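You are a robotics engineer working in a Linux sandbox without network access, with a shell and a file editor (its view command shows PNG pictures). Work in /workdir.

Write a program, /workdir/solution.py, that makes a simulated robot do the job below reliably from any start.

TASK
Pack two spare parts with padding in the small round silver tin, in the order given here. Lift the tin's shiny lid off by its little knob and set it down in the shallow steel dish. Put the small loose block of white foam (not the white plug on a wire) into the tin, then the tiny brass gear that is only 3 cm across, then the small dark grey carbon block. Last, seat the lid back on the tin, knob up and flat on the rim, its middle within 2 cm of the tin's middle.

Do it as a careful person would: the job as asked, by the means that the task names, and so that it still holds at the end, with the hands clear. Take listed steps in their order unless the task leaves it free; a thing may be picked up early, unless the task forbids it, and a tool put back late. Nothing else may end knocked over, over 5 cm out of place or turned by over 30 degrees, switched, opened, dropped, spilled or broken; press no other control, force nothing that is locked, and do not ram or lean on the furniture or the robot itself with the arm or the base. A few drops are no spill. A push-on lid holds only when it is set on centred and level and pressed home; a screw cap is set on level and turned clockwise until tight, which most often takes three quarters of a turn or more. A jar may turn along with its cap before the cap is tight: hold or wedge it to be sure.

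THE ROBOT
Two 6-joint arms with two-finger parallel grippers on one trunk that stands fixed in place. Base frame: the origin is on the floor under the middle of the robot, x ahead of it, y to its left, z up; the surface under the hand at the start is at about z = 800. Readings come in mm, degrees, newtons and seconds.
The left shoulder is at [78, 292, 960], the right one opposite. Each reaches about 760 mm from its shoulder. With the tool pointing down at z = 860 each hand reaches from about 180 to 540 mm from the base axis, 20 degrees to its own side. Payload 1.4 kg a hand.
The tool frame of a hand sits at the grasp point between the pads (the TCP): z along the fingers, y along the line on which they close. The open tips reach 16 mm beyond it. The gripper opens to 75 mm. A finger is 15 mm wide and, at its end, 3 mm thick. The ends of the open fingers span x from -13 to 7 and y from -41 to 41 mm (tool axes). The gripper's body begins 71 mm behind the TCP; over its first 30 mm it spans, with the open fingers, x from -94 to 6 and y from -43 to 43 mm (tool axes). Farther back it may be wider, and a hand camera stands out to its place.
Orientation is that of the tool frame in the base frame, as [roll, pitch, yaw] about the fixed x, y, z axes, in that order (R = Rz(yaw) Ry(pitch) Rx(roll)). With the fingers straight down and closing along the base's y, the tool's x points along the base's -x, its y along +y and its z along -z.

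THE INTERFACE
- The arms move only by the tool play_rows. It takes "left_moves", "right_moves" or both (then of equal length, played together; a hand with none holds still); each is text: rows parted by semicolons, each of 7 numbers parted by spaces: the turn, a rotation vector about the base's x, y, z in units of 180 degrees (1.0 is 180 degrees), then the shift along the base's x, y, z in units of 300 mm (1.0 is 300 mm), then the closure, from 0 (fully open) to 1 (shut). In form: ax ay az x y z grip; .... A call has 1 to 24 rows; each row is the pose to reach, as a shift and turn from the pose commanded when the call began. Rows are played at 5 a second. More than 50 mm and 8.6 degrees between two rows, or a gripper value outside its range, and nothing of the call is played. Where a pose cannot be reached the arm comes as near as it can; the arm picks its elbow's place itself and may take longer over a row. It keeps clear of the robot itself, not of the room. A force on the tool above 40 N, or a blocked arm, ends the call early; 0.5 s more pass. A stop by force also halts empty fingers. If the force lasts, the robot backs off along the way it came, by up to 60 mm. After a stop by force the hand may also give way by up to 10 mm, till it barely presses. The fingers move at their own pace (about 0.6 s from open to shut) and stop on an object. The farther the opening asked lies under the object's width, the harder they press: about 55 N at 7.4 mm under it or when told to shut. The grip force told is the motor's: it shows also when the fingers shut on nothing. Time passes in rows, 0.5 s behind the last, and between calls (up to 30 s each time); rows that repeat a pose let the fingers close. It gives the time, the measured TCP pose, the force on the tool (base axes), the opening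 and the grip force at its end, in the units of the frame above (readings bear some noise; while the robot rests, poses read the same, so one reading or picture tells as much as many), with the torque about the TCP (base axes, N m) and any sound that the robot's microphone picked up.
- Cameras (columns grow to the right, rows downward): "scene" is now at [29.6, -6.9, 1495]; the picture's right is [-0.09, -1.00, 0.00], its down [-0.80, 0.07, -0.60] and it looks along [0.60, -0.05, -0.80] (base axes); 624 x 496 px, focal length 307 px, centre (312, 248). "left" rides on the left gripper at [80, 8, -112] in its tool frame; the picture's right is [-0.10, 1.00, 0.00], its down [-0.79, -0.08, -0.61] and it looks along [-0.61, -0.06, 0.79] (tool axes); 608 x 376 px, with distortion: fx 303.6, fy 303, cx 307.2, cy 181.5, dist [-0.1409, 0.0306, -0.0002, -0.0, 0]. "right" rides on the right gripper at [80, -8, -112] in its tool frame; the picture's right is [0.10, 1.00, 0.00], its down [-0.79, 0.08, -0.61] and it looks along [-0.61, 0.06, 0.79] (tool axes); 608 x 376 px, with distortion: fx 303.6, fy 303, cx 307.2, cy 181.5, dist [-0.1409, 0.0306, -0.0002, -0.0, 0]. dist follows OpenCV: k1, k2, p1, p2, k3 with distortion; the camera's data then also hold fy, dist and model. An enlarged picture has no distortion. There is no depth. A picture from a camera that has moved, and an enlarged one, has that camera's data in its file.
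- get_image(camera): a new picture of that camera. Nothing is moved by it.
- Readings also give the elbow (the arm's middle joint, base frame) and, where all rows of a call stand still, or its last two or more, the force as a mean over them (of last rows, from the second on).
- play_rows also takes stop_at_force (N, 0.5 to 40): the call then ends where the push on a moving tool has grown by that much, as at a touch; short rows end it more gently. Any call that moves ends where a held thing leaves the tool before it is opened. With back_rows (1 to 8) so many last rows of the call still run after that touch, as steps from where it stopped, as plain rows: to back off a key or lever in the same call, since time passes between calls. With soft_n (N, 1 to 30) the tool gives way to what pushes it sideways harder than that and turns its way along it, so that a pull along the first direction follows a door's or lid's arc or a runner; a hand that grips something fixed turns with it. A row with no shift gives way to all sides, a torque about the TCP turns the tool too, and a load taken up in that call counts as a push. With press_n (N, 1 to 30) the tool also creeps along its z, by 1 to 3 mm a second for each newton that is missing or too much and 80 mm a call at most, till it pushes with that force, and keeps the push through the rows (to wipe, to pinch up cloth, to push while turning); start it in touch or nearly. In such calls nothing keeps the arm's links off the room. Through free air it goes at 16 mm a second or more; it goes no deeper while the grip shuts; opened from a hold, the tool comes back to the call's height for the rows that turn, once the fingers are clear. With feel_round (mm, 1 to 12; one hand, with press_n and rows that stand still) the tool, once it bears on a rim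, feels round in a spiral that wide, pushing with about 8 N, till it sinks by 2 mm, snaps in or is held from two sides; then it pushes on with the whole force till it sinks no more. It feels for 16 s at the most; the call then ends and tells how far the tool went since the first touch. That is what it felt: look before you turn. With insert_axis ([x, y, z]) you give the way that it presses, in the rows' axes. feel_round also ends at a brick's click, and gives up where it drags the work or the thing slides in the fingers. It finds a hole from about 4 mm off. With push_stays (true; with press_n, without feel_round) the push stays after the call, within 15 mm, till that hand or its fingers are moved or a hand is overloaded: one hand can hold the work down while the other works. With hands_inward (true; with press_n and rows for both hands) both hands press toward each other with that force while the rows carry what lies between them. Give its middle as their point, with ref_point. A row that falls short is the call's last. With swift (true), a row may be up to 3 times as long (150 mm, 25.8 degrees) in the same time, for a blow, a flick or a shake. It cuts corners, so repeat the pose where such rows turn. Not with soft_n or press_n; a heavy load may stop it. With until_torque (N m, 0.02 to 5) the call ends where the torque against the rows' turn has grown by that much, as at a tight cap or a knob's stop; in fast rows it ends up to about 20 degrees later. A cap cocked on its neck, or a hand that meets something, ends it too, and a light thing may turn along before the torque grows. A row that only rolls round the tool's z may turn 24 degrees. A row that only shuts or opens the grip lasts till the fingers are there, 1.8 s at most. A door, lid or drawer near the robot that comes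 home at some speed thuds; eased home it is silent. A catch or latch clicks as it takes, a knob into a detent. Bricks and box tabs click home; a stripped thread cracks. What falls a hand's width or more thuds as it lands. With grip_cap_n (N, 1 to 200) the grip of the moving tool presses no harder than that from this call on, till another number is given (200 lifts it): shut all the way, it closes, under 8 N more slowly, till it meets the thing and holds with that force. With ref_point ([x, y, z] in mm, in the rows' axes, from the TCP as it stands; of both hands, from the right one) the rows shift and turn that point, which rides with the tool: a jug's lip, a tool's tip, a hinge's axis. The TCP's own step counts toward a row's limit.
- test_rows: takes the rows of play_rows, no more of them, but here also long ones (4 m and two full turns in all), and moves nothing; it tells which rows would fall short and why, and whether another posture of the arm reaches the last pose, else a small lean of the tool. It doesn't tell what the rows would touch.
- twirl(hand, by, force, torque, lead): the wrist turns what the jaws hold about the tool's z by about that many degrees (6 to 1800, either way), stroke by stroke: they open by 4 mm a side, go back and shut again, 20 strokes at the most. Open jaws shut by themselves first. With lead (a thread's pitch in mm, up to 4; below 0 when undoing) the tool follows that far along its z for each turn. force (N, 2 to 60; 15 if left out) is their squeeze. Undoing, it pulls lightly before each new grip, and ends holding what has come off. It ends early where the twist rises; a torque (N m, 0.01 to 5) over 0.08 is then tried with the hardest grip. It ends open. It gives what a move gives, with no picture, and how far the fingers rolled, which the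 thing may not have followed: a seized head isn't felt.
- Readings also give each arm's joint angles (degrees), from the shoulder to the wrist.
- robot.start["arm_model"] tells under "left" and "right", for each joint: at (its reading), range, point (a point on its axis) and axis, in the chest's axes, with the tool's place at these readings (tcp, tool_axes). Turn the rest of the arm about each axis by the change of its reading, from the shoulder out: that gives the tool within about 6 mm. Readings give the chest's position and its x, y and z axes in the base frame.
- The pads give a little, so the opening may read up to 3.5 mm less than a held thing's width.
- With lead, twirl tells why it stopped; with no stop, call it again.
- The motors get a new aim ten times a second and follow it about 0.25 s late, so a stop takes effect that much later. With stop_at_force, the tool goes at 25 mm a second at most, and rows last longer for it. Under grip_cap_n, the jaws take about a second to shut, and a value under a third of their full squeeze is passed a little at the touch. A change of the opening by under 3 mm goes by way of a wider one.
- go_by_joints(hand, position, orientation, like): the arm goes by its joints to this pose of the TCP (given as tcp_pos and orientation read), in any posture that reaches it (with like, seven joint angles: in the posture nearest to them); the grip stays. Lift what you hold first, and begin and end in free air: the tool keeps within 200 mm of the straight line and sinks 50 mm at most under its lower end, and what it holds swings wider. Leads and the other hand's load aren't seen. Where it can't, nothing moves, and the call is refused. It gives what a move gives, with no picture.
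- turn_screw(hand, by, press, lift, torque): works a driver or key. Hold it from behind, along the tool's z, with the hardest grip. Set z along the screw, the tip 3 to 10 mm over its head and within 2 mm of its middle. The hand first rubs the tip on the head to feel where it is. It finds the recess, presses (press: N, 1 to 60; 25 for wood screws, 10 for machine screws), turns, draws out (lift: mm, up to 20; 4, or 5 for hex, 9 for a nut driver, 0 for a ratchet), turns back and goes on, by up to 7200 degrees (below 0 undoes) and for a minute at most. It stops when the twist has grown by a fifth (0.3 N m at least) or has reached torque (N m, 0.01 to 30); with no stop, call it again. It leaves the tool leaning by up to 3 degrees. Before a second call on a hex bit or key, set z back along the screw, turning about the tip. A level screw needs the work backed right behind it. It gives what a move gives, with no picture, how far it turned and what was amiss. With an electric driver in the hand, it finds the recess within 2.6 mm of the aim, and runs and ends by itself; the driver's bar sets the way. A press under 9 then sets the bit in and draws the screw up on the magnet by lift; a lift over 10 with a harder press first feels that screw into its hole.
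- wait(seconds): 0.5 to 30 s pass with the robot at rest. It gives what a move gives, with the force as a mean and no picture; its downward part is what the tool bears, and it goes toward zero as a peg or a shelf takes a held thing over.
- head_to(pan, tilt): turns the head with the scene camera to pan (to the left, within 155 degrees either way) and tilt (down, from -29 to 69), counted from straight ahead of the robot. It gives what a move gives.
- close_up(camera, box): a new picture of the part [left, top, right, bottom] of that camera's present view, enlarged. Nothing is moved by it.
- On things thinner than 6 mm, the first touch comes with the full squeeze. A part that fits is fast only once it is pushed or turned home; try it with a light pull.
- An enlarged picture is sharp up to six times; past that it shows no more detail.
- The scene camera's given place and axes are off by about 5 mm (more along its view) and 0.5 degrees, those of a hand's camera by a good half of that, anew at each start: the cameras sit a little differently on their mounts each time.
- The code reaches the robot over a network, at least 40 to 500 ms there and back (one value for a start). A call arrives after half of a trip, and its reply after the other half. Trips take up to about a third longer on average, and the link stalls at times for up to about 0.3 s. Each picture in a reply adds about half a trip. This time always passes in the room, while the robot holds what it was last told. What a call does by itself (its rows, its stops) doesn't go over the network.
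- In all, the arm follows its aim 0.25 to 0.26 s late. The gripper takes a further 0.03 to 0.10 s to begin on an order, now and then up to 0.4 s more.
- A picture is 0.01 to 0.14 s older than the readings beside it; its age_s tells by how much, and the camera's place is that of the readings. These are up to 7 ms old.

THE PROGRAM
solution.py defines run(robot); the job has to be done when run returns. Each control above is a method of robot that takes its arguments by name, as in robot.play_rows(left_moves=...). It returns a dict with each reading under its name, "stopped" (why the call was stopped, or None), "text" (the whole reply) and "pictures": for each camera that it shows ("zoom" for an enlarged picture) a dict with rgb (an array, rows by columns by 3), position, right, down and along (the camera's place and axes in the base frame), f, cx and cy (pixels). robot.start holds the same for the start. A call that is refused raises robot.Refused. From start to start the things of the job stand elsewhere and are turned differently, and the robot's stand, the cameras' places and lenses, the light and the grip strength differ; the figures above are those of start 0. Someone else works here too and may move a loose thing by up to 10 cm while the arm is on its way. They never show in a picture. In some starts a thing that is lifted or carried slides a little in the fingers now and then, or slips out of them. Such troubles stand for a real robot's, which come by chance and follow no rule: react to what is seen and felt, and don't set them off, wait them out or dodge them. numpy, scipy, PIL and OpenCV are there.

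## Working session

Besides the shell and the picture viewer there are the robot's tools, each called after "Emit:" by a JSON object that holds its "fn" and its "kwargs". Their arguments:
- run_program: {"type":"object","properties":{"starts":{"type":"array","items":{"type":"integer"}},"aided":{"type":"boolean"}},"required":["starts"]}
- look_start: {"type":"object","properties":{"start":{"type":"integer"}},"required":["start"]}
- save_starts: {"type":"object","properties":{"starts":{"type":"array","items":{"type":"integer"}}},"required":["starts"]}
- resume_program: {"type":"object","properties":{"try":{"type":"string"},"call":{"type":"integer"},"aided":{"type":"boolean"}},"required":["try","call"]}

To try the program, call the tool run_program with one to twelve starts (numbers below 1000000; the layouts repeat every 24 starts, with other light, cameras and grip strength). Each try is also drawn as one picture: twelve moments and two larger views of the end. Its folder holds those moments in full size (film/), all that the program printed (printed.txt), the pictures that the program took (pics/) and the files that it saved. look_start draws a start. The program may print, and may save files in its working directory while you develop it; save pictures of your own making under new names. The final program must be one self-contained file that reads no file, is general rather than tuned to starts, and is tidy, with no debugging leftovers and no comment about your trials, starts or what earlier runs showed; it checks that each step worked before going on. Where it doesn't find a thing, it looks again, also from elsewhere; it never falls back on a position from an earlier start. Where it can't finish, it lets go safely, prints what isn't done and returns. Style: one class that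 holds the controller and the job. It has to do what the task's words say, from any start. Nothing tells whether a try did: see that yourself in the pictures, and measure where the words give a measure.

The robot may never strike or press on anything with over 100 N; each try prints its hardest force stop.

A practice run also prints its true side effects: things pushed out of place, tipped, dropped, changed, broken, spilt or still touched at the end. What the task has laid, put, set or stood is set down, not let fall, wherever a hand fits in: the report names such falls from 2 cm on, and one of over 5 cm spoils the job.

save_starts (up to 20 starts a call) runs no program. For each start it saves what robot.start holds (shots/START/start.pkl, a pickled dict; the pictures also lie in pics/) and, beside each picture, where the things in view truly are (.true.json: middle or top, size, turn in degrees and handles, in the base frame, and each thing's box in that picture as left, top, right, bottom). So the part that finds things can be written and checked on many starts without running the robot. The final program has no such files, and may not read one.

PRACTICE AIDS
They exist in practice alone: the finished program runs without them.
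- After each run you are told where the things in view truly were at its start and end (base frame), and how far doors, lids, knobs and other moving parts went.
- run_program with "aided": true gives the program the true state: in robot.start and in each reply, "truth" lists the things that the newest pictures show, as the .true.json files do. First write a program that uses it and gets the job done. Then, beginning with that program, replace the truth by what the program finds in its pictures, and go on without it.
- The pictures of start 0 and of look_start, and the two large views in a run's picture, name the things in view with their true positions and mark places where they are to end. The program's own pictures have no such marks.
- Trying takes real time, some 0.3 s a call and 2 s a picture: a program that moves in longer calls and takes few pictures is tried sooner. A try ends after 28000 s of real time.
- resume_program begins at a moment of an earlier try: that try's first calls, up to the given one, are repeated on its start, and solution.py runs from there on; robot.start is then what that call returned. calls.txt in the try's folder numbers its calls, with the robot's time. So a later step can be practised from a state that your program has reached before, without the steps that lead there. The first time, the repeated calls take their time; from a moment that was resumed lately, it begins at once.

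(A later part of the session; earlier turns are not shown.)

Emit:
{"fn": "run_program", "kwargs": {"starts": [9,63], "aided": true}}

```text
start 9: the program ran to its end; ended at 1067 s after 545 calls; force stops 0; side effects: none; picture: runs/019_start9/film.png
truly, at the start (base frame, mm): plug middle [410.0, 0.0, 853.0], turned 180.0 degrees; steel parts dish middle [550.0, -30.0, 821.0], turned 180.0 degrees; foam piece middle [375.0, -139.0, 809.0]; dross tin middle [410.0, 0.0, 820.0], turned 180.0 degrees; brass pinion middle [410.0, 67.0, 806.0], turned 92.0 degrees; carbon brush middle [471.0, 228.0, 804.0], turned 51.0 degrees; output shaft middle [396.0, -212.0, 850.0], turned to -0.0 degrees (shut -2.0, open 2.0); worm gearbox middle [416.0, -269.0, 859.0], turned -164.0 degrees; output shaft middle [518.0, -276.0, 850.0], turned to -0.0 degrees (shut -2.0, open 2.0); output shaft middle [569.0, -146.0, 850.0], turned to -0.0 degrees (shut -2.0, open 2.0); worm gearbox middle [575.0, -207.0, 859.0], turned -178.0 degrees; worm gearbox middle [541.0, -333.0, 859.0], turned -162.0 degrees; worm gearbox middle [413.0, -454.0, 859.0], turned -80.0 degrees; output shaft middle [414.0, -457.0, 850.0], turned to 0.0 degrees (shut -2.0, open 2.0); white connector middle [626.0, -132.0, 808.0], turned -108.0 degrees
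truly, at the end (base frame, mm): plug middle [406.0, -1.0, 853.0], turned -104.0 degrees; steel parts dish middle [550.0, -30.0, 821.0], turned -180.0 degrees; foam piece middle [375.0, -139.0, 809.0]; dross tin middle [410.0, 0.0, 820.0], turned 180.0 degrees; brass pinion middle [410.0, 67.0, 806.0], turned 92.0 degrees; carbon brush middle [471.0, 228.0, 804.0], turned 51.0 degrees; worm gearbox middle [416.0, -269.0, 859.0], turned -164.0 degrees; worm gearbox middle [413.0, -454.0, 859.0], turned -80.0 degrees; output shaft middle [332.0, -511.0, 850.0], turned to -0.0 degrees (shut -2.0, open 2.0); output shaft middle [414.0, -457.0, 850.0], turned to 0.0 degrees (shut -2.0, open 2.0); output shaft middle [396.0, -212.0, 850.0], turned to -0.0 degrees (shut -2.0, open 2.0); worm gearbox middle [321.0, -571.0, 859.0], turned 166.0 degrees; output shaft middle [518.0, -276.0, 850.0], turned to -0.0 degrees (shut -2.0, open 2.0); worm gearbox middle [541.0, -333.0, 859.0], turned -162.0 degrees; gear motor middle [444.0, -577.0, 922.0], turned -172.0 degrees; worm gearbox middle [575.0, -207.0, 859.0], turned -178.0 degrees
truly, parts that move: output shaft turns from -2 (shut) to 2 (open) degrees: -0 at the start, -0 to -0 on the way, -0 at the end; output shaft turns from -2 (shut) to 2 (open) degrees: -0 at the start, -0 to -0 on the way, -0 at the end; output shaft turns from -2 (shut) to 2 (open) degrees: -0 at the start, -0 to -0 on the way, -0 at the end; output shaft turns from -2 (shut) to 2 (open) degrees: 0 at the start, 0 to 0 on the way, 0 at the end; output shaft turns from -2 (shut) to 2 (open) degrees: -0 at the start, -0 to -0 on the way, -0 at the end; output shaft turns from -2 (shut) to 2 (open) degrees: -0 at the start, -0 to -0 on the way,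 -0 at the end; output shaft turns from -2 (shut) to 2 (open) degrees: -0 at the start, -0 to -0 on the way, -0 at the end
drop 92,0: [502.0, -31.0, 845.0] t38 -> [554.0, -30.0, 827.0] t0 tin [410.0, 0.0, 820.0] 86s
drop 66,4: [470.0, -10.0, 855.0] t3 -> [407.0, 1.0, 853.0] t0 tin [410.0, 0.0, 820.0] 81s
drop 38,5: [445.0, -7.0, 854.0] t2 -> [552.0, -29.0, 827.0] t0 tin [410.0, 0.0, 820.0] 86s
drop 52,-4: [456.0, -15.0, 855.0] t2 -> [411.0, -1.0, 853.0] t0 tin [410.0, 0.0, 820.0] 88s
drop 78,-5: [455.0, -16.0, 835.0] t81 -> [567.0, -18.0, 827.0] t0 tin [410.0, 0.0, 820.0] 112s
drop 20,0: [431.0, -1.0, 853.0] t0 -> [409.0, 1.0, 853.0] t0 tin [410.0, 0.0, 820.0] 50s
drop 45,25: [455.0, 13.0, 855.0] t2 -> [552.0, -31.0, 827.0] t0 tin [410.0, 0.0, 820.0] 88s
Setback: the lid slipped out of the fingers.
drop 100,10: [504.0, -10.0, 847.0] t45 -> [406.0, -1.0, 853.0] t0 tin [410.0, 0.0, 820.0] 174s

start 63: the program ran to its end; ended at 1899 s after 780 calls; force stops 0; side effects: sink drain plug tipped; sink drain plug was dropped, not set down; picture: runs/019_start63/film.png
truly, at the start (base frame, mm): plug middle [410.0, -50.0, 853.0], turned -180.0 degrees; steel parts dish middle [552.0, -13.0, 821.0], turned 94.0 degrees; foam piece middle [375.0, -189.0, 809.0]; dross tin middle [410.0, -50.0, 820.0], turned -180.0 degrees; brass pinion middle [327.0, 161.0, 806.0], turned 167.0 degrees; carbon brush middle [492.0, 174.0, 804.0], turned 164.0 degrees; output shaft middle [396.0, -262.0, 850.0], turned to -0.0 degrees (shut -2.0, open 2.0); worm gearbox middle [417.0, -319.0, 859.0], turned -164.0 degrees; output shaft middle [519.0, -326.0, 850.0], turned to -0.0 degrees (shut -2.0, open 2.0); worm gearbox middle [413.0, -503.0, 859.0], turned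 -80.0 degrees; output shaft middle [414.0, -507.0, 850.0], turned to 0.0 degrees (shut -2.0, open 2.0); worm gearbox middle [541.0, -383.0, 859.0], turned -162.0 degrees; shaft sleeve middle [643.0, 297.0, 820.0], turned -71.0 degrees; shaft sleeve middle [645.0, 362.0, 820.0], turned -93.0 degrees; output shaft middle [332.0, -561.0, 850.0], turned to -0.0 degrees (shut -2.0, open 2.0); worm gearbox middle [575.0, -257.0, 859.0], turned -178.0 degrees
truly, at the end (base frame, mm): plug middle [469.0, 0.0, 821.0], turned 50.0 degrees; steel parts dish middle [553.0, -13.0, 821.0], turned 94.0 degrees; foam piece middle [375.0, -189.0, 809.0]; dross tin middle [403.0, -52.0, 820.0], turned 177.0 degrees; brass pinion middle [327.0, 161.0, 806.0], turned 167.0 degrees; carbon brush middle [492.0, 174.0, 804.0], turned 164.0 degrees; worm gearbox middle [417.0, -319.0, 859.0], turned -164.0 degrees; output shaft middle [396.0, -262.0, 850.0], turned to -0.0 degrees (shut -2.0, open 2.0); worm gearbox middle [413.0, -503.0, 859.0], turned -80.0 degrees; output shaft middle [414.0, -507.0, 850.0], turned to 0.0 degrees (shut -2.0, open 2.0); output shaft middle [332.0, -561.0, 850.0], turned to -0.0 degrees (shut -2.0, open 2.0); output shaft middle [519.0, -326.0, 850.0], turned to -0.0 degrees (shut -2.0, open 2.0); worm gearbox middle [541.0, -383.0, 859.0], turned -162.0 degrees; worm gearbox middle [321.0, -621.0, 859.0], turned 166.0 degrees; worm gearbox middle [575.0, -257.0, 859.0], turned -178.0 degrees; output shaft middle [569.0, -196.0, 850.0], turned to -0.0 degrees (shut -2.0, open 2.0)
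truly, parts that move: output shaft turns from -2 (shut) to 2 (open) degrees: -0 at the start, -0 to -0 on the way, -0 at the end; output shaft turns from -2 (shut) to 2 (open) degrees: -0 at the start, -0 to -0 on the way, -0 at the end; output shaft turns from -2 (shut) to 2 (open) degrees: 0 at the start, 0 to 0 on the way, 0 at the end; output shaft turns from -2 (shut) to 2 (open) degrees: -0 at the start, -0 to -0 on the way, -0 at the end; output shaft turns from -2 (shut) to 2 (open) degrees: -0 at the start, -0 to -0 on the way, -0 at the end; output shaft turns from -2 (shut) to 2 (open) degrees: -0 at the start, -0 to -0 on the way, -0 at the end
drop 92,0: [507.0, -29.0, 846.0] t40 -> [551.0, -12.0, 827.0] t0 tin [410.0, -50.0, 820.0] 94s
drop 66,4: [467.0, -36.0, 855.0] t3 -> [411.0, -47.0, 853.0] t0 tin [410.0, -50.0, 820.0] 88s
drop 38,5: [460.0, -44.0, 836.0] t61 -> [541.0, -16.0, 827.0] t0 tin [409.0, -50.0, 820.0] 97s
drop 52,-4: [454.0, -43.0, 854.0] t2 -> [409.0, -50.0, 853.0] t0 tin [409.0, -50.0, 820.0] 89s
Setback: the right hand does not get to its place.
drop 78,-5: [456.0, -60.0, 833.0] t89 -> [559.0, -3.0, 827.0] t0 tin [403.0, -52.0, 820.0] 199s
drop 20,0: [416.0, -47.0, 853.0] t0 -> [401.0, -52.0, 853.0] t0 tin [403.0, -52.0, 820.0] 57s
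Setback: the fingers missed the lid.
Setback: the fingers missed the lid.
Setback: the fingers missed the lid.
Setback: the fingers missed the lid.
Setback: the fingers missed the lid.
Setback: the fingers missed the lid.
Not done: the lid is not put in the dish.
drop 45,25: [467.0, -1.0, 820.0] t132 -> [469.0, 0.0, 821.0] t131 tin [403.0, -52.0, 820.0] 612s
the fingers missed the lid
Setback: the lid is no longer where it was seen.
Setback: the lid is no longer where it was seen.
Setback: the lid is no longer where it was seen.
Setback: the lid is no longer where it was seen.
Setback: the lid is no longer where it was seen.
Setback: the fingers missed the lid.
Not done: the lid is not put on the tin.
drop 100,10: [469.0, 0.0, 821.0] t131 -> [469.0, 0.0, 821.0] t131 tin [403.0, -52.0, 820.0] 299s
```

```bash
cd /workdir && wc -l core.py && sed -n 1,330p core.py
```

```text
982 core.py
"""Packs a foam block, a brass gear and a carbon block into the round tin and shuts it."""
from itertools import product
from types import SimpleNamespace as Record

import cv2
import numpy as np
from scipy.optimize import least_squares
from scipy.spatial.transform import Rotation

BENCH = 800.0
AREA = np.array([[210.0, -330.0], [750.0, 390.0]])
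UP = np.array([0.0, 0.0, 1.0])
SIDES = {"left": 1, "right": -1}

FULL_OPENING = 75.0
GRIP_POINT = np.array([-1.0, 0.0, 10.0])
UPRIGHT_PITCH = 22.0
JOINTS = [0, 1, 3, 4, 5, 6]
JOINT_MARGIN = np.array([3.0, 3.0, 26.0, 3.0, 3.0, 3.0])
STEADY_ELBOW = 50.0
FRICTION_LAG = np.array([0.3, 0.8, 0.7, 0.35, 0.1, 0.55])

TIN = Record(name="tin", length=65.0, width=65.0, height=40.0, round=True, floor=4.0, rim=40.0, least=0.22)
DISH = Record(name="dish", length=149.0, width=149.0, height=42.0, round=True, floor=14.0, rim=42.0, least=0.18)
LID = Record(name="lid", length=67.0, width=67.0, height=27.0, round=True, rim=2.0, grip=19.0, tips=7.5, force=40,
             knob=17.5, least=0.17)
FOAM = Record(name="foam block", length=32.0, width=15.0, height=17.0, round=False, tips=4.5, least=0.53,
              tone=(-4.0, 1.0, 0.0))
GEAR = Record(name="brass gear", length=28.5, width=28.5, height=12.0, round=True, grip=29.0, tips=3.5, force=25,
              least=0.53, tone=(0.0, 0.0, 1.5))
CARBON = Record(name="carbon block", length=22.0, width=14.0, height=9.0, round=False, tips=1.0, force=20,
                least=0.48, tone=(-5.0, -1.2, 0.0))
LID_SHAPE = (((33.7, 33.7, 2.5), 2.5, 0.6), ((10.0, 10.0, 5.5), 21.5, 0.4))
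CARBON_LEAD = np.array([[28.0, -4.0, 5.0], [28.0, 4.0, 5.0]])
PARTS = (FOAM, GEAR, CARBON)
STEPS = ((LID, DISH), (FOAM, TIN), (GEAR, TIN), (CARBON, TIN), (LID, TIN))
CARRY_HEIGHT = 68.0
ATTEMPTS = 6


class Setback(Exception):
    """A step did not work out as it should."""


def turn(*degrees):
    return Rotation.from_rotvec(degrees, degrees=True).as_matrix()


def turn_of(matrix):
    return Rotation.from_matrix(matrix).as_rotvec(degrees=True)


def attitude(heading, pitch, lean=0.0):
    return turn(0, 0, heading) @ turn(lean, 0, 0) @ turn(0, -pitch, 0) @ np.diag([-1.0, 1.0, -1.0])


def toward(heading):
    return turn(0, 0, heading)[:, 0]


def bearing(vector):
    return np.degrees(np.arctan2(vector[1], vector[0]))


def wrap(angle, period=360.0):
    return (angle + period / 2) % period - period / 2


def apart(a, b):
    return np.linalg.norm(np.asarray(a)[..., :2] - np.asarray(b)[..., :2], axis=-1)


def level(point, z):
    return np.array([point[0], point[1], z])


def circle(radius, count=48):
    angles = np.linspace(0, 2 * np.pi, count, endpoint=False)
    return radius * np.c_[np.cos(angles), np.sin(angles), np.zeros(count)]


def lattice(*axes):
    return np.stack(np.meshgrid(*axes, indexing="ij"), axis=-1).astype(float)


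def span(half, step):
    return np.arange(-round(half / step), round(half / step) + 1) * step


def blur(image, sigma):
    return cv2.GaussianBlur(np.asarray(image, np.float32), (0, 0), sigma)


def disc(radius):
    return cv2.getStructuringElement(cv2.MORPH_ELLIPSE, (2 * int(radius) + 1,) * 2)


def peaks(scores, least, radius):
    tops = np.argwhere((scores >= cv2.dilate(scores, np.ones((2 * radius + 1,) * 2, np.uint8))) & (scores > least))
    kept = []
    for top in sorted(map(tuple, tops), key=lambda index: -scores[index]):
        if all(apart(top, other) > radius for other in kept):
            kept.append(top)
    return kept


def cheapest(options, surcharge):
    best, least = None, np.inf
    for option in sorted(options, key=lambda option: option.cost):
        if option.cost >= least:
            break
        option.cost += surcharge(option)
        if option.cost < least:
            best, least = option, option.cost
    return best


def project(view, points):
    local = (points - view.place) @ view.axes
    flat = local[..., :2] / np.maximum(local[..., 2:], 1e-3)
    r2 = np.minimum((flat ** 2).sum(-1, keepdims=True), 3.0)
    return view.centre + view.focal * flat * (1 + view.bend[0] * r2 + view.bend[1] * r2 ** 2)


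def sample(image, pixels):
    pixels = pixels.astype(np.float32)
    return cv2.remap(image, pixels[..., 0], pixels[..., 1], cv2.INTER_LINEAR)


def onto_plane(eye, rays, z):
    return eye + rays * (z - eye[2]) / rays[..., 2:]


def finger_thickness(depth):
    return 2.2 + 0.16 * depth + 0.21 * np.maximum(depth - 30, 0)


def finger_outline(opening):
    outlines = []
    for side in (-1, 1):
        outer = [(6, opening / 2 + finger_thickness(d), 16 - d) for d in np.linspace(28, 2, 12)]
        end = [(5, opening / 2 + 1.1, 16)] + [(x, opening / 2, 16) for x in (2, -1.5, -5)]
        back = [(-5 - 0.95 * d, opening / 2, 16 - d) for d in np.linspace(2, 22, 8)]
        outlines.append(np.array(outer + end + back) * [1, side, 1])
    return np.array(outlines)


def hand_points(opening):
    fingers = [(x, side * (opening / 2 + share * finger_thickness(d)), 16 - d)
               for d in np.r_[0:42:2, 42:88:6] for x in np.linspace(6, -5 - 0.95 * d, 2 + d // 10)
               for side in (-1, 1) for share in (0, 1)]
    body = lattice(np.linspace(-94, 6, 6), np.linspace(-45, 45, 5), [-71, -101]).reshape(-1, 3)
    camera = lattice([35, 62, 80, 98], [-24, 0, 24], [-96, -128]).reshape(-1, 3)
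    wrist = np.concatenate([circle(36, 8) + [-44, 0, z] for z in (-130, -170, -210)])
    return np.concatenate([fingers, body, camera, wrist])


def corners_of(thing):
    if thing.round:
        return np.concatenate([circle(thing.width / 2, 24) + UP * z for z in (0, thing.height)])
    return lattice((-0.5, 0, 0.5), (-0.5, 0.5), (0, 1)).reshape(-1, 3) * [thing.length, thing.width, thing.height]


def resting_poses(tin, dish):
    """Rows of x, y, level and tilt (x, y) for a lid that lies flat or leans on the wall of the tin or the dish."""
    places = (tin + dish) / 2 + lattice(span(140, 4), span(140, 4), [0]).reshape(-1, 3)
    in_dish, poses = apart(places, dish) < 66, []
    places[:, 2] += DISH.floor * in_dish
    for middle, radius, sign in ((tin, TIN.width / 2 + 14, 1), (dish, DISH.width / 2 - 4, 1 - 2 * in_dish)):
        distance = apart(places, middle)
        outward = (places - middle)[:, :2] * (sign / np.maximum(distance, 1))[:, None]
        poses += [np.c_[places, tilt * outward][np.abs(distance - radius) < 8 + radius / 3] for tilt in range(15, 90, 10)]
    on_rims = places[(apart(places, tin) < 65) | (apart(places, dish) < 100)] * [1, 1, 0] + UP * (BENCH + TIN.rim)
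    return np.concatenate(poses + [np.pad(np.r_[places, on_rims], ((0, 0), (0, 2)))])


def make_spot(thing, at, heading=0.0, axis=UP, **details):
    return Record(thing=thing, at=at, heading=heading, axis=axis, **details)


def facing(axis):
    return Rotation.align_vectors([axis], [UP])[0].as_matrix()


def leans(axis):
    return axis[2] < np.cos(np.radians(12))


def gaps_to(points, spot):
    local = (points - spot.at) @ facing(spot.axis) @ turn(0, 0, spot.heading)
    thing = spot.thing
    if thing in (TIN, DISH):
        beside = np.abs(apart(local, 0 * UP) - thing.width / 2 + 1) - 1
    elif thing.round:
        beside = apart(local, 0 * UP) - thing.width / 2
    else:
        beside = (np.abs(local[..., :2]) - [thing.length / 2, thing.width / 2]).max(-1)
    gaps = np.stack([beside, local[..., 2] - thing.height])
    return np.linalg.norm(np.maximum(gaps, 0), axis=0) + np.minimum(gaps.max(0), 0)


class Packer:
    def __init__(self, robot):
        self.robot = robot
        self.readings = dict(robot.start)
        self.arms = {name: self.make_arm(name) for name in SIDES}
        self.cast = {name: self.colour_cast(picture["rgb"]) for name, picture in robot.start["pictures"].items()}
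        self.grid = lattice(np.arange(*AREA[:, 0]), np.arange(*AREA[:, 1]), [BENCH])[:, :, 0]
        self.scene = self.pattern = self.clutter = None
        self.seen, self.last_seen, self.lookalikes = {}, {}, {}
        self.handled, self.packed, self.tin_picture = [], [], None

    # ------------------------------------------------------------------ kinematics

    def make_arm(self, name):
        model = self.robot.start["arm_model"][name]
        chest = np.array(self.readings["chest position"])
        chest_axes = np.array(self.readings["chest axes"]).T
        axes = np.array(model["axis"])[JOINTS] @ chest_axes.T
        arm = Record(name=name, zero=np.array(model["at"])[JOINTS], limits=np.array(model["range"])[JOINTS].T,
                     axes=axes / np.linalg.norm(axes, axis=1, keepdims=True),
                     points=np.array(model["point"])[JOINTS] @ chest_axes.T + chest,
                     tcp=chest_axes @ model["tcp"] + chest, tool=chest_axes @ np.array(model["tool_axes"]).T,
                     lag=np.c_[np.zeros(6), FRICTION_LAG], doubt=FRICTION_LAG[:, None, None] ** 2 * np.eye(2) / 10,
                     shift=np.zeros(3), twist=np.eye(3),
                     mount=None, calibrated=False, closure=0.0, load=None, parked=False)
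        arm.aim = self.read_pose(arm)
        return arm

    @staticmethod
    def forward(arm, joints):
        rotation, origin, axes, points = np.eye(3), np.zeros(3), [], []
        steps = Rotation.from_rotvec(arm.axes * (joints - arm.zero)[:, None], degrees=True).as_matrix()
        for axis, point, step in zip(arm.axes, arm.points, steps):
            axes.append(rotation @ axis)
            points.append(rotation @ point + origin)
            origin = origin + rotation @ (point - step @ point)
            rotation = rotation @ step
        tcp = rotation @ arm.tcp + origin
        return tcp, rotation @ arm.tool, np.r_[np.radians(np.cross(axes, tcp - np.array(points))).T, np.array(axes).T]

    def inverse(self, arm, position, rotation, guess, margin=JOINT_MARGIN):
        weights = np.array([1, 1, 1, 0.3, 0.3, 0.3])

        def miss(joints):
            tcp, tool, _ = self.forward(arm, joints)
            return weights * np.r_[tcp - position, turn_of(tool @ rotation.T)]

        low, high = arm.limits[0] + margin, arm.limits[1] - margin
        fit = least_squares(miss, np.clip(guess, low + 0.01, high - 0.01), bounds=(low, high), max_nfev=40, xtol=1e-5,
                            jac=lambda joints: weights[:, None] * self.forward(arm, joints)[2])
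        return fit.x, np.linalg.norm(fit.fun / weights)

    def read_pose(self, arm):
        angles = self.readings[arm.name + "_orientation"]
        return np.array(self.readings[arm.name + "_tcp_pos"]), Rotation.from_euler("xyz", angles, True).as_matrix()

    def read_joints(self, arm):
        return self.inverse(arm, *self.read_pose(arm), np.array(self.readings[arm.name + "_joint angles"])[JOINTS], -5)[0]

    def pose(self, arm):
        position, rotation = self.read_pose(arm)
        rotation = rotation @ arm.twist
        return position + arm.shift + rotation @ GRIP_POINT, rotation

    def joints_for(self, arm, point, rotation, margin=JOINT_MARGIN):
        radial = bearing(point - arm.points[0])
        roll = wrap(bearing(-rotation[:, 0]) - radial)
        guess = [-SIDES[arm.name] * radial, 35, 80, 45, 90, SIDES[arm.name] * roll]
        return self.inverse(arm, point - rotation @ GRIP_POINT - arm.shift, rotation @ arm.twist.T, guess, margin)

    # ------------------------------------------------------------------ motion

    def call(self, control, **arguments):
        try:
            reply = getattr(self.robot, control)(**arguments)
        except self.robot.Refused as refusal:
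            raise Setback(f"{control} was refused: {refusal}") from refusal
        self.readings.update(reply)
        return reply

    def play(self, arm, poses, **options):
        for first in range(0, len(poses), 24):
            batch = poses[first:first + 24]
            rows = [np.r_[turn_of(rotation @ arm.aim[1].T) / 180, (position - arm.aim[0]) / 300, arm.closure]
                    for position, rotation in batch]
            text = "; ".join(" ".join(f"{value:.5f}" for value in row) for row in rows)
            reply = self.call("play_rows", **{arm.name + "_moves": text}, **options)
            arm.aim = batch[-1]
            if reply["stopped"] or "out of reach" in reply["text"]:
                arm.aim = self.read_pose(arm)
            if arm.load and not self.holds(arm, arm.load.thing):
                lost, arm.load = arm.load.thing, None
                raise Setback(f"the {lost.name} slipped out of the fingers")
            if reply["stopped"] and "left the tool" in reply["stopped"]:
                return False
            if reply["stopped"]:
                raise Setback(f"the {arm.name} arm was stopped: {reply['stopped']}")
        return True

    def path(self, arm, start, end, pace):
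        (origin, before, _), (goal, after, _) = self.forward(arm, start), self.forward(arm, end)
        count = 1 + int(max(np.linalg.norm(goal - origin) / pace, np.linalg.norm(turn_of(after @ before.T)) / 5,
                            np.abs(end - start).max() / 7))
        poses, previous, last = [], start, arm.aim
        for share in np.arange(1, count + 1) / count:
            blend = start + share * (end - start)
            joints = self.inverse(arm, origin + share * (goal - origin), self.forward(arm, blend)[1], blend)[0]
            way = np.clip((joints - previous) / 0.12, -1, 1)
            order = joints + arm.lag[:, 0] + way * arm.lag[:, 1]
            position, tool, _ = self.forward(arm, np.clip(order, arm.limits[0] + 1, arm.limits[1] - 1))
            swing = turn_of(tool @ last[1].T)
            parts = 1 + int(max(np.linalg.norm(position - last[0]) / min(1.6 * pace, 45), np.linalg.norm(swing) / 8))
            poses += [(last[0] + (position - last[0]) * k / parts, turn(*swing * k / parts) @ last[1])
                      for k in range(1, parts + 1)]
            previous, last = joints, (position, tool)
        return poses + poses[-1:], way

    def move(self, arm, point, rotation, pace=22.0, touching=False):
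        arm.parked, end = False, self.joints_for(arm, point, rotation)[0]
        for _ in range(12):
            distance = np.linalg.norm(point - self.pose(arm)[0])
            poses, way = self.path(arm, self.read_joints(arm), end, pace)
            if self.play(arm, poses):
                short = end - self.read_joints(arm)
                if not touching and np.abs(short).max() < 2:
                    self.learn_lag(arm, way, short, distance)
                return
        raise Setback(f"the {arm.name} arm keeps being stopped")
```

```bash
cd /workdir && sed -n 330,660p core.py
```

```text
    @staticmethod
    def learn_lag(arm, way, short, distance):
        arm.doubt[:, 0, 0] += FRICTION_LAG ** 2 * (0.01 + distance / 1000)
        mix = np.c_[np.ones(6), way]
        spread = np.einsum("jab,jb->ja", arm.doubt, mix)
        gain = spread * (np.abs(way[:, None]) == 1) / ((mix * spread).sum(1, keepdims=True) + 0.01)
        arm.lag = np.clip(arm.lag + gain * np.clip(short, -1, 1)[:, None], [-1.5, 0], [1.5, 1.5])
        arm.doubt -= gain[:, :, None] * spread[:, None, :]

    def settle(self, arm, point, rotation, slack=4.0, pace=12.0):
        for _ in range(5):
            self.move(arm, point, rotation, pace)
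            miss, pace = self.pose(arm)[0] - point, 3.0
            if np.linalg.norm(miss[:2]) < 2.2 and abs(miss[2]) < slack:
                return
        if np.linalg.norm(miss) > 8:
            raise Setback(f"the {arm.name} hand does not get to its place")

    def opening(self, arm):
        return self.readings[arm.name + "_opening"]

    def holds(self, arm, thing):
        return self.opening(arm) > 4 and self.readings[arm.name + "_finger_force"] > (0.9 if thing is FOAM else 4)

    def set_opening(self, arm, opening, **options):
        arm.closure = float(np.clip(1 - opening / FULL_OPENING, 0, 1))
        for _ in range(2):
            if self.play(arm, [arm.aim] * (6 if opening == 0 else 2), **options):
                return

    def rise(self, arm, z, pace=22.0):
        point, rotation = self.pose(arm)
        if point[2] < z - 3:
            self.move(arm, level(point, z), rotation, pace)

    @staticmethod
    def overhead(arm, point):
        shoulder = arm.points[0]
        return level(shoulder + (point - shoulder) * min(370 / apart(point, shoulder), 1), BENCH + 175)

    def park(self, arm):
        if not arm.parked:
            self.rise(arm, BENCH + 78)
            point, rotation = self.pose(arm)
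            if point[2] < BENCH + 160:
                self.move(arm, self.overhead(arm, point), rotation)
            self.move(arm, np.array([280.0, 340 * SIDES[arm.name], BENCH + 235]), attitude(0, 15), pace=35)
            arm.parked = True

    def travel(self, arm, point, rotation):
        for other in self.arms.values():
            if other is not arm:
                self.park(other)
        if self.pose(arm)[0][2] > BENCH + 140:
            self.move(arm, self.overhead(arm, point), rotation, pace=35)
        else:
            self.rise(arm, BENCH + 90)
            self.move(arm, level(point, max(point[2], BENCH + 90)), rotation, pace=16)
        self.move(arm, point, rotation, pace=16)

    # ------------------------------------------------------------------ pictures

    @staticmethod
    def colour_cast(rgb):
        logs = np.log(blur(rgb, 2) + 6).reshape(-1, 3)
        tint = logs - logs.mean(1, keepdims=True)
        grey = (np.abs(tint[:, 1]) < 0.06) & (np.abs(tint[:, 0] - tint[:, 2]) < 0.22) & (logs.mean(1) > 3.3)
        return np.median(tint[grey & (logs.max(1) < 5.5)], axis=0)

    def make_view(self, picture, camera):
        logs = np.log(picture["rgb"].astype(np.float32) + 6) - self.cast[camera]
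        red, green, blue = cv2.split(blur(logs, 0.8))
        axes = Rotation.from_matrix(np.c_[picture["right"], picture["down"], picture["along"]]).as_matrix()
        bend = picture.get("dist")
        return Record(place=np.array(picture["position"], float), axes=axes, logs=logs,
                      focal=np.array([picture["f"], picture.get("fy", picture["f"])]),
                      centre=np.array([picture["cx"], picture["cy"]]) - 0.5, bend=(0, 0) if bend is None else bend,
                      tones=cv2.merge([green - (red + blue) / 2, (red + green + blue) / 3, red - blue]),
                      bench=np.float32((green - (red + blue) / 2 > 0.06) & (green > red + 0.03) & (green > blue)))

    def survey(self):
        for arm in self.arms.values():
            self.park(arm)
        self.call("head_to", pan=3, tilt=58)
        whole = self.call("get_image", camera="scene")["pictures"]["scene"]
        rows, columns = whole["rgb"].shape[:2]
        size = np.array([1, rows / columns]) * min(0.55 * whole["f"], columns / 2)
        picture = dict(whole, f=whole["f"] * columns / size[0], cx=columns, cy=rows,
                       rgb=np.zeros((2 * rows, 2 * columns, 3), np.uint8))
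        for corner in lattice([-1, 0], [-1, 0]).reshape(-1, 2):
            low = np.maximum(np.floor([whole["cx"], whole["cy"]] + corner * size - 2), 0)
            high = np.minimum(np.ceil(low + size + 4), [columns, rows])
            tile = self.call("close_up", camera="scene", box=[int(v) for v in (*low, *high)])["pictures"]["zoom"]
            scale = picture["f"] / tile["f"]
            warp = np.c_[scale * np.eye(2), np.array([columns, rows]) - 0.5 - scale * (np.array([tile["cx"], tile["cy"]]) - 0.5)]
            cv2.warpAffine(tile["rgb"], warp, (2 * columns, 2 * rows), picture["rgb"], borderMode=cv2.BORDER_TRANSPARENT)
        self.scene = self.make_view(picture, "scene")
        self.pattern = self.bench_pattern(self.scene)
        return self.scene

    def bench_pattern(self, view):
        pixels = project(view, self.grid)
        inner = cv2.erode(view.bench, disc(2), borderValue=0)
        mask = (sample(inner, pixels) > 0.99).astype(np.float32)
        light = sample(view.logs.mean(2), pixels) * mask

        def local_mean(image, sigma):
            return blur(image, sigma) / np.maximum(blur(mask, sigma), 1e-3)

        detail = (local_mean(light, 1) - local_mean(light, 5)) * mask
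        return detail / (np.sqrt(local_mean(detail ** 2, 5)) + 0.004), mask

    def match_bench(self, view, radius, half=16):
        detail, mask = self.bench_pattern(view)
        usable = (cv2.blur(mask, (2 * half,) * 2) > 0.7) & (cv2.blur(self.pattern[1], (2 * half,) * 2) > 0.6)
        usable &= apart(self.grid, view.place) < 2.6 * (view.place[2] - BENCH)
        reach, pairs = half + radius, []
        for i, j in 10 * np.argwhere(usable[reach:-reach:10, reach:-reach:10]) + reach:
            scores = cv2.matchTemplate(self.pattern[0][i - reach:i + reach + 1, j - reach:j + reach + 1],
                                       detail[i - half:i + half + 1, j - half:j + half + 1], cv2.TM_CCOEFF_NORMED)
            a, b = np.unravel_index(scores.argmax(), scores.shape)
            if scores[a, b] > 0.4 and 0 < min(a, b) and max(a, b) < 2 * radius:
                fine = [(u - w) / (2 * (u - 2 * v + w) - 1e-6) for u, v, w in (scores[a - 1:a + 2, b], scores[a, b - 1:b + 2])]
                pairs.append((self.grid[i, j], self.grid[i, j] + [a + fine[0] - radius, b + fine[1] - radius, 0]))
        return np.array(pairs).reshape(-1, 2, 3)

    def register(self, view, pivot, wide):
        place, axes = view.place, view.axes

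        def camera(change):
            return pivot + change[:3] + turn(*change[3:]) @ (place - pivot), turn(*change[3:]) @ axes

        def slips(change):
            eye, frame = camera(change)
            return (onto_plane(eye, rays @ frame.T, BENCH) - pairs[:, 1])[:, :2]

        change, agreeing = np.zeros(6), 0
        for radius, scale in ((60, 4.0), (24, 3.0), (9, 1.5), (4, 0.8))[not wide:]:
            pairs = self.match_bench(view, radius)
            rays = (pairs[:, 0] - view.place) @ view.axes
            for tolerance in (3 * scale, scale):
                change = least_squares(lambda c: np.r_[slips(c).ravel(), c[:3] / 5, c[3:] / 2], change,
                                       loss="cauchy", f_scale=tolerance).x
            view.place, view.axes = camera(change)
            agreeing = (np.linalg.norm(slips(change), axis=1) < 1.3).sum()
        view.quality = (int(agreeing), len(pairs), change.round(1).tolist())
        if agreeing < max(40, 0.6 * len(pairs)) or np.abs(change / [40, 40, 30, 12, 12, 12]).max() > 1:
            view.place, view.axes = place, axes
            return None
        return change[:3], turn(*change[3:])

    def look(self, arm):
        for pause in (0, 1.5, 2):
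            if pause:
                self.call("wait", seconds=pause)
            view = self.make_view(self.call("get_image", camera=arm.name)["pictures"][arm.name], arm.name)
            position, read = self.read_pose(arm)
            point, rotation = self.pose(arm)
            eye, frame = read.T @ (view.place - position), read.T @ view.axes
            if not arm.calibrated:
                arm.mount = self.find_fingers(arm, view)
            view.place, view.axes = point + rotation @ (eye - arm.mount - GRIP_POINT), rotation @ frame
            change = self.register(view, point - rotation @ GRIP_POINT, pause or not arm.calibrated)
            view.registered = change is not None
            if view.registered:
                arm.shift, arm.twist, arm.calibrated = arm.shift + change[0], read.T @ change[1] @ rotation, True
                break
        return view

    def look_from(self, arm, point):
        self.travel(arm, point, attitude(bearing(point - arm.points[0]), 15))
        self.call("wait", seconds=1)
        return self.look(arm)

    def calibrate(self):
        self.survey()
        for arm in self.arms.values():
            for x, y in ((410, 90), (370, 40), (400, 140)):
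                if not arm.calibrated:
                    self.look_from(arm, np.array([x, y * SIDES[arm.name], BENCH + 150]))

    @staticmethod
    def edge_strength(view, outlines, shifts, gap=1.0):
        colours = blur(np.log(np.exp(view.logs) + 19), 0.7 * gap)
        pixels = project(view, outlines + shifts[:, None, None])
        normals = np.gradient(pixels, axis=2)[..., ::-1] * [1, -1]
        normals *= gap / np.maximum(np.linalg.norm(normals, axis=-1, keepdims=True), 1e-6)
        inner, outer = (sample(colours, (pixels + s * normals).reshape(len(shifts), -1, 2)) for s in (-1, 1))
        return np.sqrt(np.linalg.norm(inner - outer, axis=-1) + 0.02)

    def find_fingers(self, arm, view):
        position, rotation = self.read_pose(arm)
        outlines = finger_outline(self.opening(arm)) @ rotation.T + position
        best = np.zeros(3)
        for across, along in ((span(10, 0.7), span(9, 3)), (span(1, 0.15), span(3, 0.4))):
            shifts = best + lattice(across, across, along).reshape(-1, 3) @ view.axes.T
            best = shifts[self.edge_strength(view, outlines, shifts).mean(1).argmax()]
        return rotation.T @ best

    # ------------------------------------------------------------------ finding things

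    def fit_round(self, view, thing, near, reach):
        outlines, best = [circle(thing.width / 2, 72) + UP * thing.rim], near
        if thing is LID:
            outlines.append(circle(LID.grip / 2, 72) @ facing(near + UP * LID.knob - view.place).T + UP * LID.knob)
        for offsets in (span(reach, 0.7), span(0.8, 0.2)):
            feet = best + lattice(offsets, offsets, [0]).reshape(-1, 3)
            bare = sample(view.bench, project(view, feet[:, None] + circle(thing.width / 2 - 4) + UP * thing.rim)).mean(1)
            strength = self.edge_strength(view, np.array(outlines), feet).mean(1) - np.maximum(bare - 0.12, 0)
            best = feet[strength.argmax()]
        beside = self.edge_strength(view, np.array(outlines), best + circle(6, 12)).mean()
        return make_spot(thing, best, score=strength.max() - beside)

    def rate_lid_poses(self, views, poses, gap):
        frames = Rotation.from_rotvec(np.cross(UP, np.pad(poses[:, 3:], ((0, 0), (0, 1)))), degrees=True).as_matrix()
        axes, scores = frames[:, :, 2], 0
        feet = poses[:, :3] + UP * LID.width / 2 * apart(axes, 0 * UP)[:, None]
        for view, (radii, height, weight), margin in product(views, LID_SHAPE, (0, 2.5 + gap)):
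            middles, radii = feet + height * axes, np.array(radii) + margin
            ray = np.einsum("nab,na->nb", frames, middles - view.place) / radii
            plane = np.stack([np.cross(ray, UP), np.cross(ray, np.cross(ray, UP))], axis=1)
            plane /= np.linalg.norm(plane, axis=2, keepdims=True)
            outlines = circle(1, 32)[:, :2] @ plane * radii @ frames.transpose(0, 2, 1)
            scores += weight * (-0.5 if margin else 1) * self.edge_strength(view, outlines[:, None], middles, gap).mean(1)
        return scores / len(views), feet, axes

    def fit_fallen_lid(self, views, tin, dish):
        poses, scatter = resting_poses(tin.at, dish.at), np.random.default_rng(0)
        for gap, kept, spread in ((3, 400, 2.0), (2, 200, 1.5), (1.5, 100, 1.0), (1, 50, 0.5), (1, 1, 0)):
            poses = poses[apart(poses, tin.at) > 7]
            scores, feet, axes = self.rate_lid_poses(views, poses, gap)
            best = np.argsort(-scores)[:kept]
            poses = np.repeat(poses[best], 25, axis=0)
            poses += scatter.normal(size=poses.shape) * spread * [1, 1, 0.4, 2.5, 2.5]
        foot, axis = feet[best[0]], axes[best[0]]
        return make_spot(LID, foot, axis=axis if leans(axis) else UP, score=scores.max())

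    def find_round(self, view, thing, foot):
        radius = thing.width / 2
        tones = sample(view.tones, project(view, self.grid + UP * (foot + thing.rim - BENCH)))
        silver = ((np.abs(tones[..., 0]) < 0.1) & (tones[..., 1] > 3)).astype(np.float32)
        distance = np.linalg.norm(lattice(*[span(radius + 10, 1)] * 2), axis=-1)
        inside, around = (distance < radius - 1) & (distance > radius / 2), (distance > radius + 2) & (distance < radius + 10)
        scores = cv2.filter2D(silver, -1, inside / inside.sum() - around / around.sum())
        return [self.fit_round(view, thing, level(self.grid[peak], foot), 5) for peak in peaks(scores, 0.6, 30)[:3]]

    def fit_part(self, view, part, near, reach):
        z = BENCH + part.height / 2
        offsets = span(reach + 32, 0.5)
        pixels = project(view, level(near, z) + lattice(offsets, offsets, [0])[:, :, 0])
        tones, bench = sample(view.tones, pixels), sample(view.bench, pixels) > 0.5
        tones -= np.median(tones[bench] if bench.any() else tones[0], axis=0)
        likeness, best = np.clip(tones @ part.tone, 0, 1).astype(np.float32), None
        for heading in [0.0] if part.round else np.arange(0, 180, 6.0):
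            corners = level(near, BENCH) + corners_of(part) @ turn(0, 0, heading).T
            shadow = onto_plane(view.place, corners - view.place, z)
            hull = cv2.convexHull(np.round(((shadow - near)[:, 1::-1] + 32) * 2 * 16).astype(np.int32))
            inside = cv2.fillConvexPoly(np.zeros((129, 129), np.uint8), hull, 1, shift=4)
            around = cv2.dilate(inside, disc(8)) - inside
            kernel = (inside / inside.sum() - around / around.sum()).astype(np.float32)
            scores = cv2.matchTemplate(likeness, kernel, cv2.TM_CCORR)
            i, j = np.unravel_index(scores.argmax(), scores.shape)
            if best is None or scores[i, j] > best[0]:
                best = scores[i, j], heading, i, j, inside
        score, heading, i, j, inside = best
        window = np.s_[i:i + 129, j:j + 129]
        around = cv2.dilate(inside, disc(20)) > cv2.dilate(inside, disc(4))
        outer = tones[window][around]
        if part is CARBON:
            along, across = np.moveaxis(lattice(span(32, 0.5), span(32, 0.5)) @ turn(0, 0, heading)[:2, :2], -1, 0)
            copper = np.clip(tones[window][..., 2] - 0.1, 0, 1) * (np.abs(np.abs(along) - 20) < 9) * (np.abs(across) < 8)
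            heading += 180 * ((copper * along).sum() < 0)
            self.dbg_lead = (copper[along > 0].sum().round(), copper[along < 0].sum().round())
        return make_spot(part, level(near, BENCH) + [i / 2 - reach, j / 2 - reach, 0], heading, score=score,
                         tone=np.median(tones[window][inside > 0], axis=0), free=bench[window][around].mean(),
                         wire=((outer[:, 0] < -0.1) & (outer[:, 1] < -0.25)).mean())

    def find_part(self, view, part):
        pixels = project(view, self.grid + UP * part.height / 2)
        tones, bench = sample(view.tones, pixels), sample(view.bench, pixels)
        likeness = np.clip((tones - np.median(tones[bench > 0.5], axis=0)) @ part.tone, 0, 1)
        scores = (blur(likeness, 4) - blur(likeness, 20)) * (blur(bench, 20) > 0.35)
        fits = [self.fit_part(view, part, self.grid[peak], 7) for peak in peaks(scores, 0.3, 14)[:16]]
        return fits

    @staticmethod
    def is_part(fit):
        green, light, yellow = fit.tone
        looks_right = {FOAM.name: light > 0.5 and abs(yellow) < 0.35 and fit.wire < 0.03, GEAR.name: yellow > 0.6 and green > -0.2,
                       CARBON.name: -0.8 < light < 0.3 and abs(yellow) < 0.35}
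        return fit.free > 0.45 and looks_right[fit.thing.name]

    @staticmethod
    def has_open_rim(view, at):
        rings = np.array([circle(radius) for radius in (27, 30, 31, 32, 33)]) + level(at, BENCH + TIN.rim)
        light = sample(view.tones, project(view, rings))[..., 1]
        return np.median(light[1:].max(0) - light[0]) > 0.35

    def look_into_tin(self, view, tin):
        points = tin.at + lattice(span(28, 1), span(28, 1), [TIN.rim])[:, :, 0]
        tones, inside = sample(view.tones, project(view, points)), apart(points, tin.at) < 28.5
        tones[..., 1] -= np.percentile(tones[inside][:, 1], 40)
        marks = [(FOAM, (tones[..., 1] > 0.4) & (tones[..., 2] < 0.25)), (GEAR, tones[..., 2] > 0.5)]
        if view is self.scene and CARBON not in self.handled:
            self.tin_picture = tones
        elif view is self.scene:
            marks.append((CARBON, (np.abs(tones - self.tin_picture).max(-1) > 0.3) & (tones[..., 1] < 0.2)))
        found = {}
        self.dbg_marks = []
        for part, mark in marks:
            mark = cv2.morphologyEx((mark & inside).astype(np.uint8), cv2.MORPH_OPEN, disc(1)) > 0
            self.dbg_marks.append(int(mark.sum()))
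            if mark.sum() > 60 and part in self.handled:
                top = onto_plane(view.place, points[mark].mean(0) - view.place, BENCH + TIN.floor + 0.8 * part.height)
                side, expected = bearing(top - tin.at), self.seen.get(part.name)
                at = tin.at + toward(side) * min(apart(top, tin.at), 17) + UP * TIN.floor
                as_expected = self.lies_in(part, TIN) and apart(at, expected.at) < 12
                found[part.name] = expected if as_expected else make_spot(part, at, side + 90)
        return found

    def choose(self, thing, fits):
        last = self.last_seen.get(thing.name)
        fits = [fit for fit in fits if fit.score > thing.least]
        return min(fits, key=lambda fit: (apart(fit.at, last.at) / 500 if last else 0) - fit.score, default=None)

    def find_tin_and_lid(self, view, dish):
        tin = self.choose(TIN, [fit for fit in self.find_round(view, TIN, BENCH) if self.has_open_rim(view, fit.at)])
        if self.holder(LID):
            return tin, None
        lids = [fit for fit in self.find_round(view, LID, BENCH + TIN.rim) if not self.has_open_rim(view, fit.at)]
```

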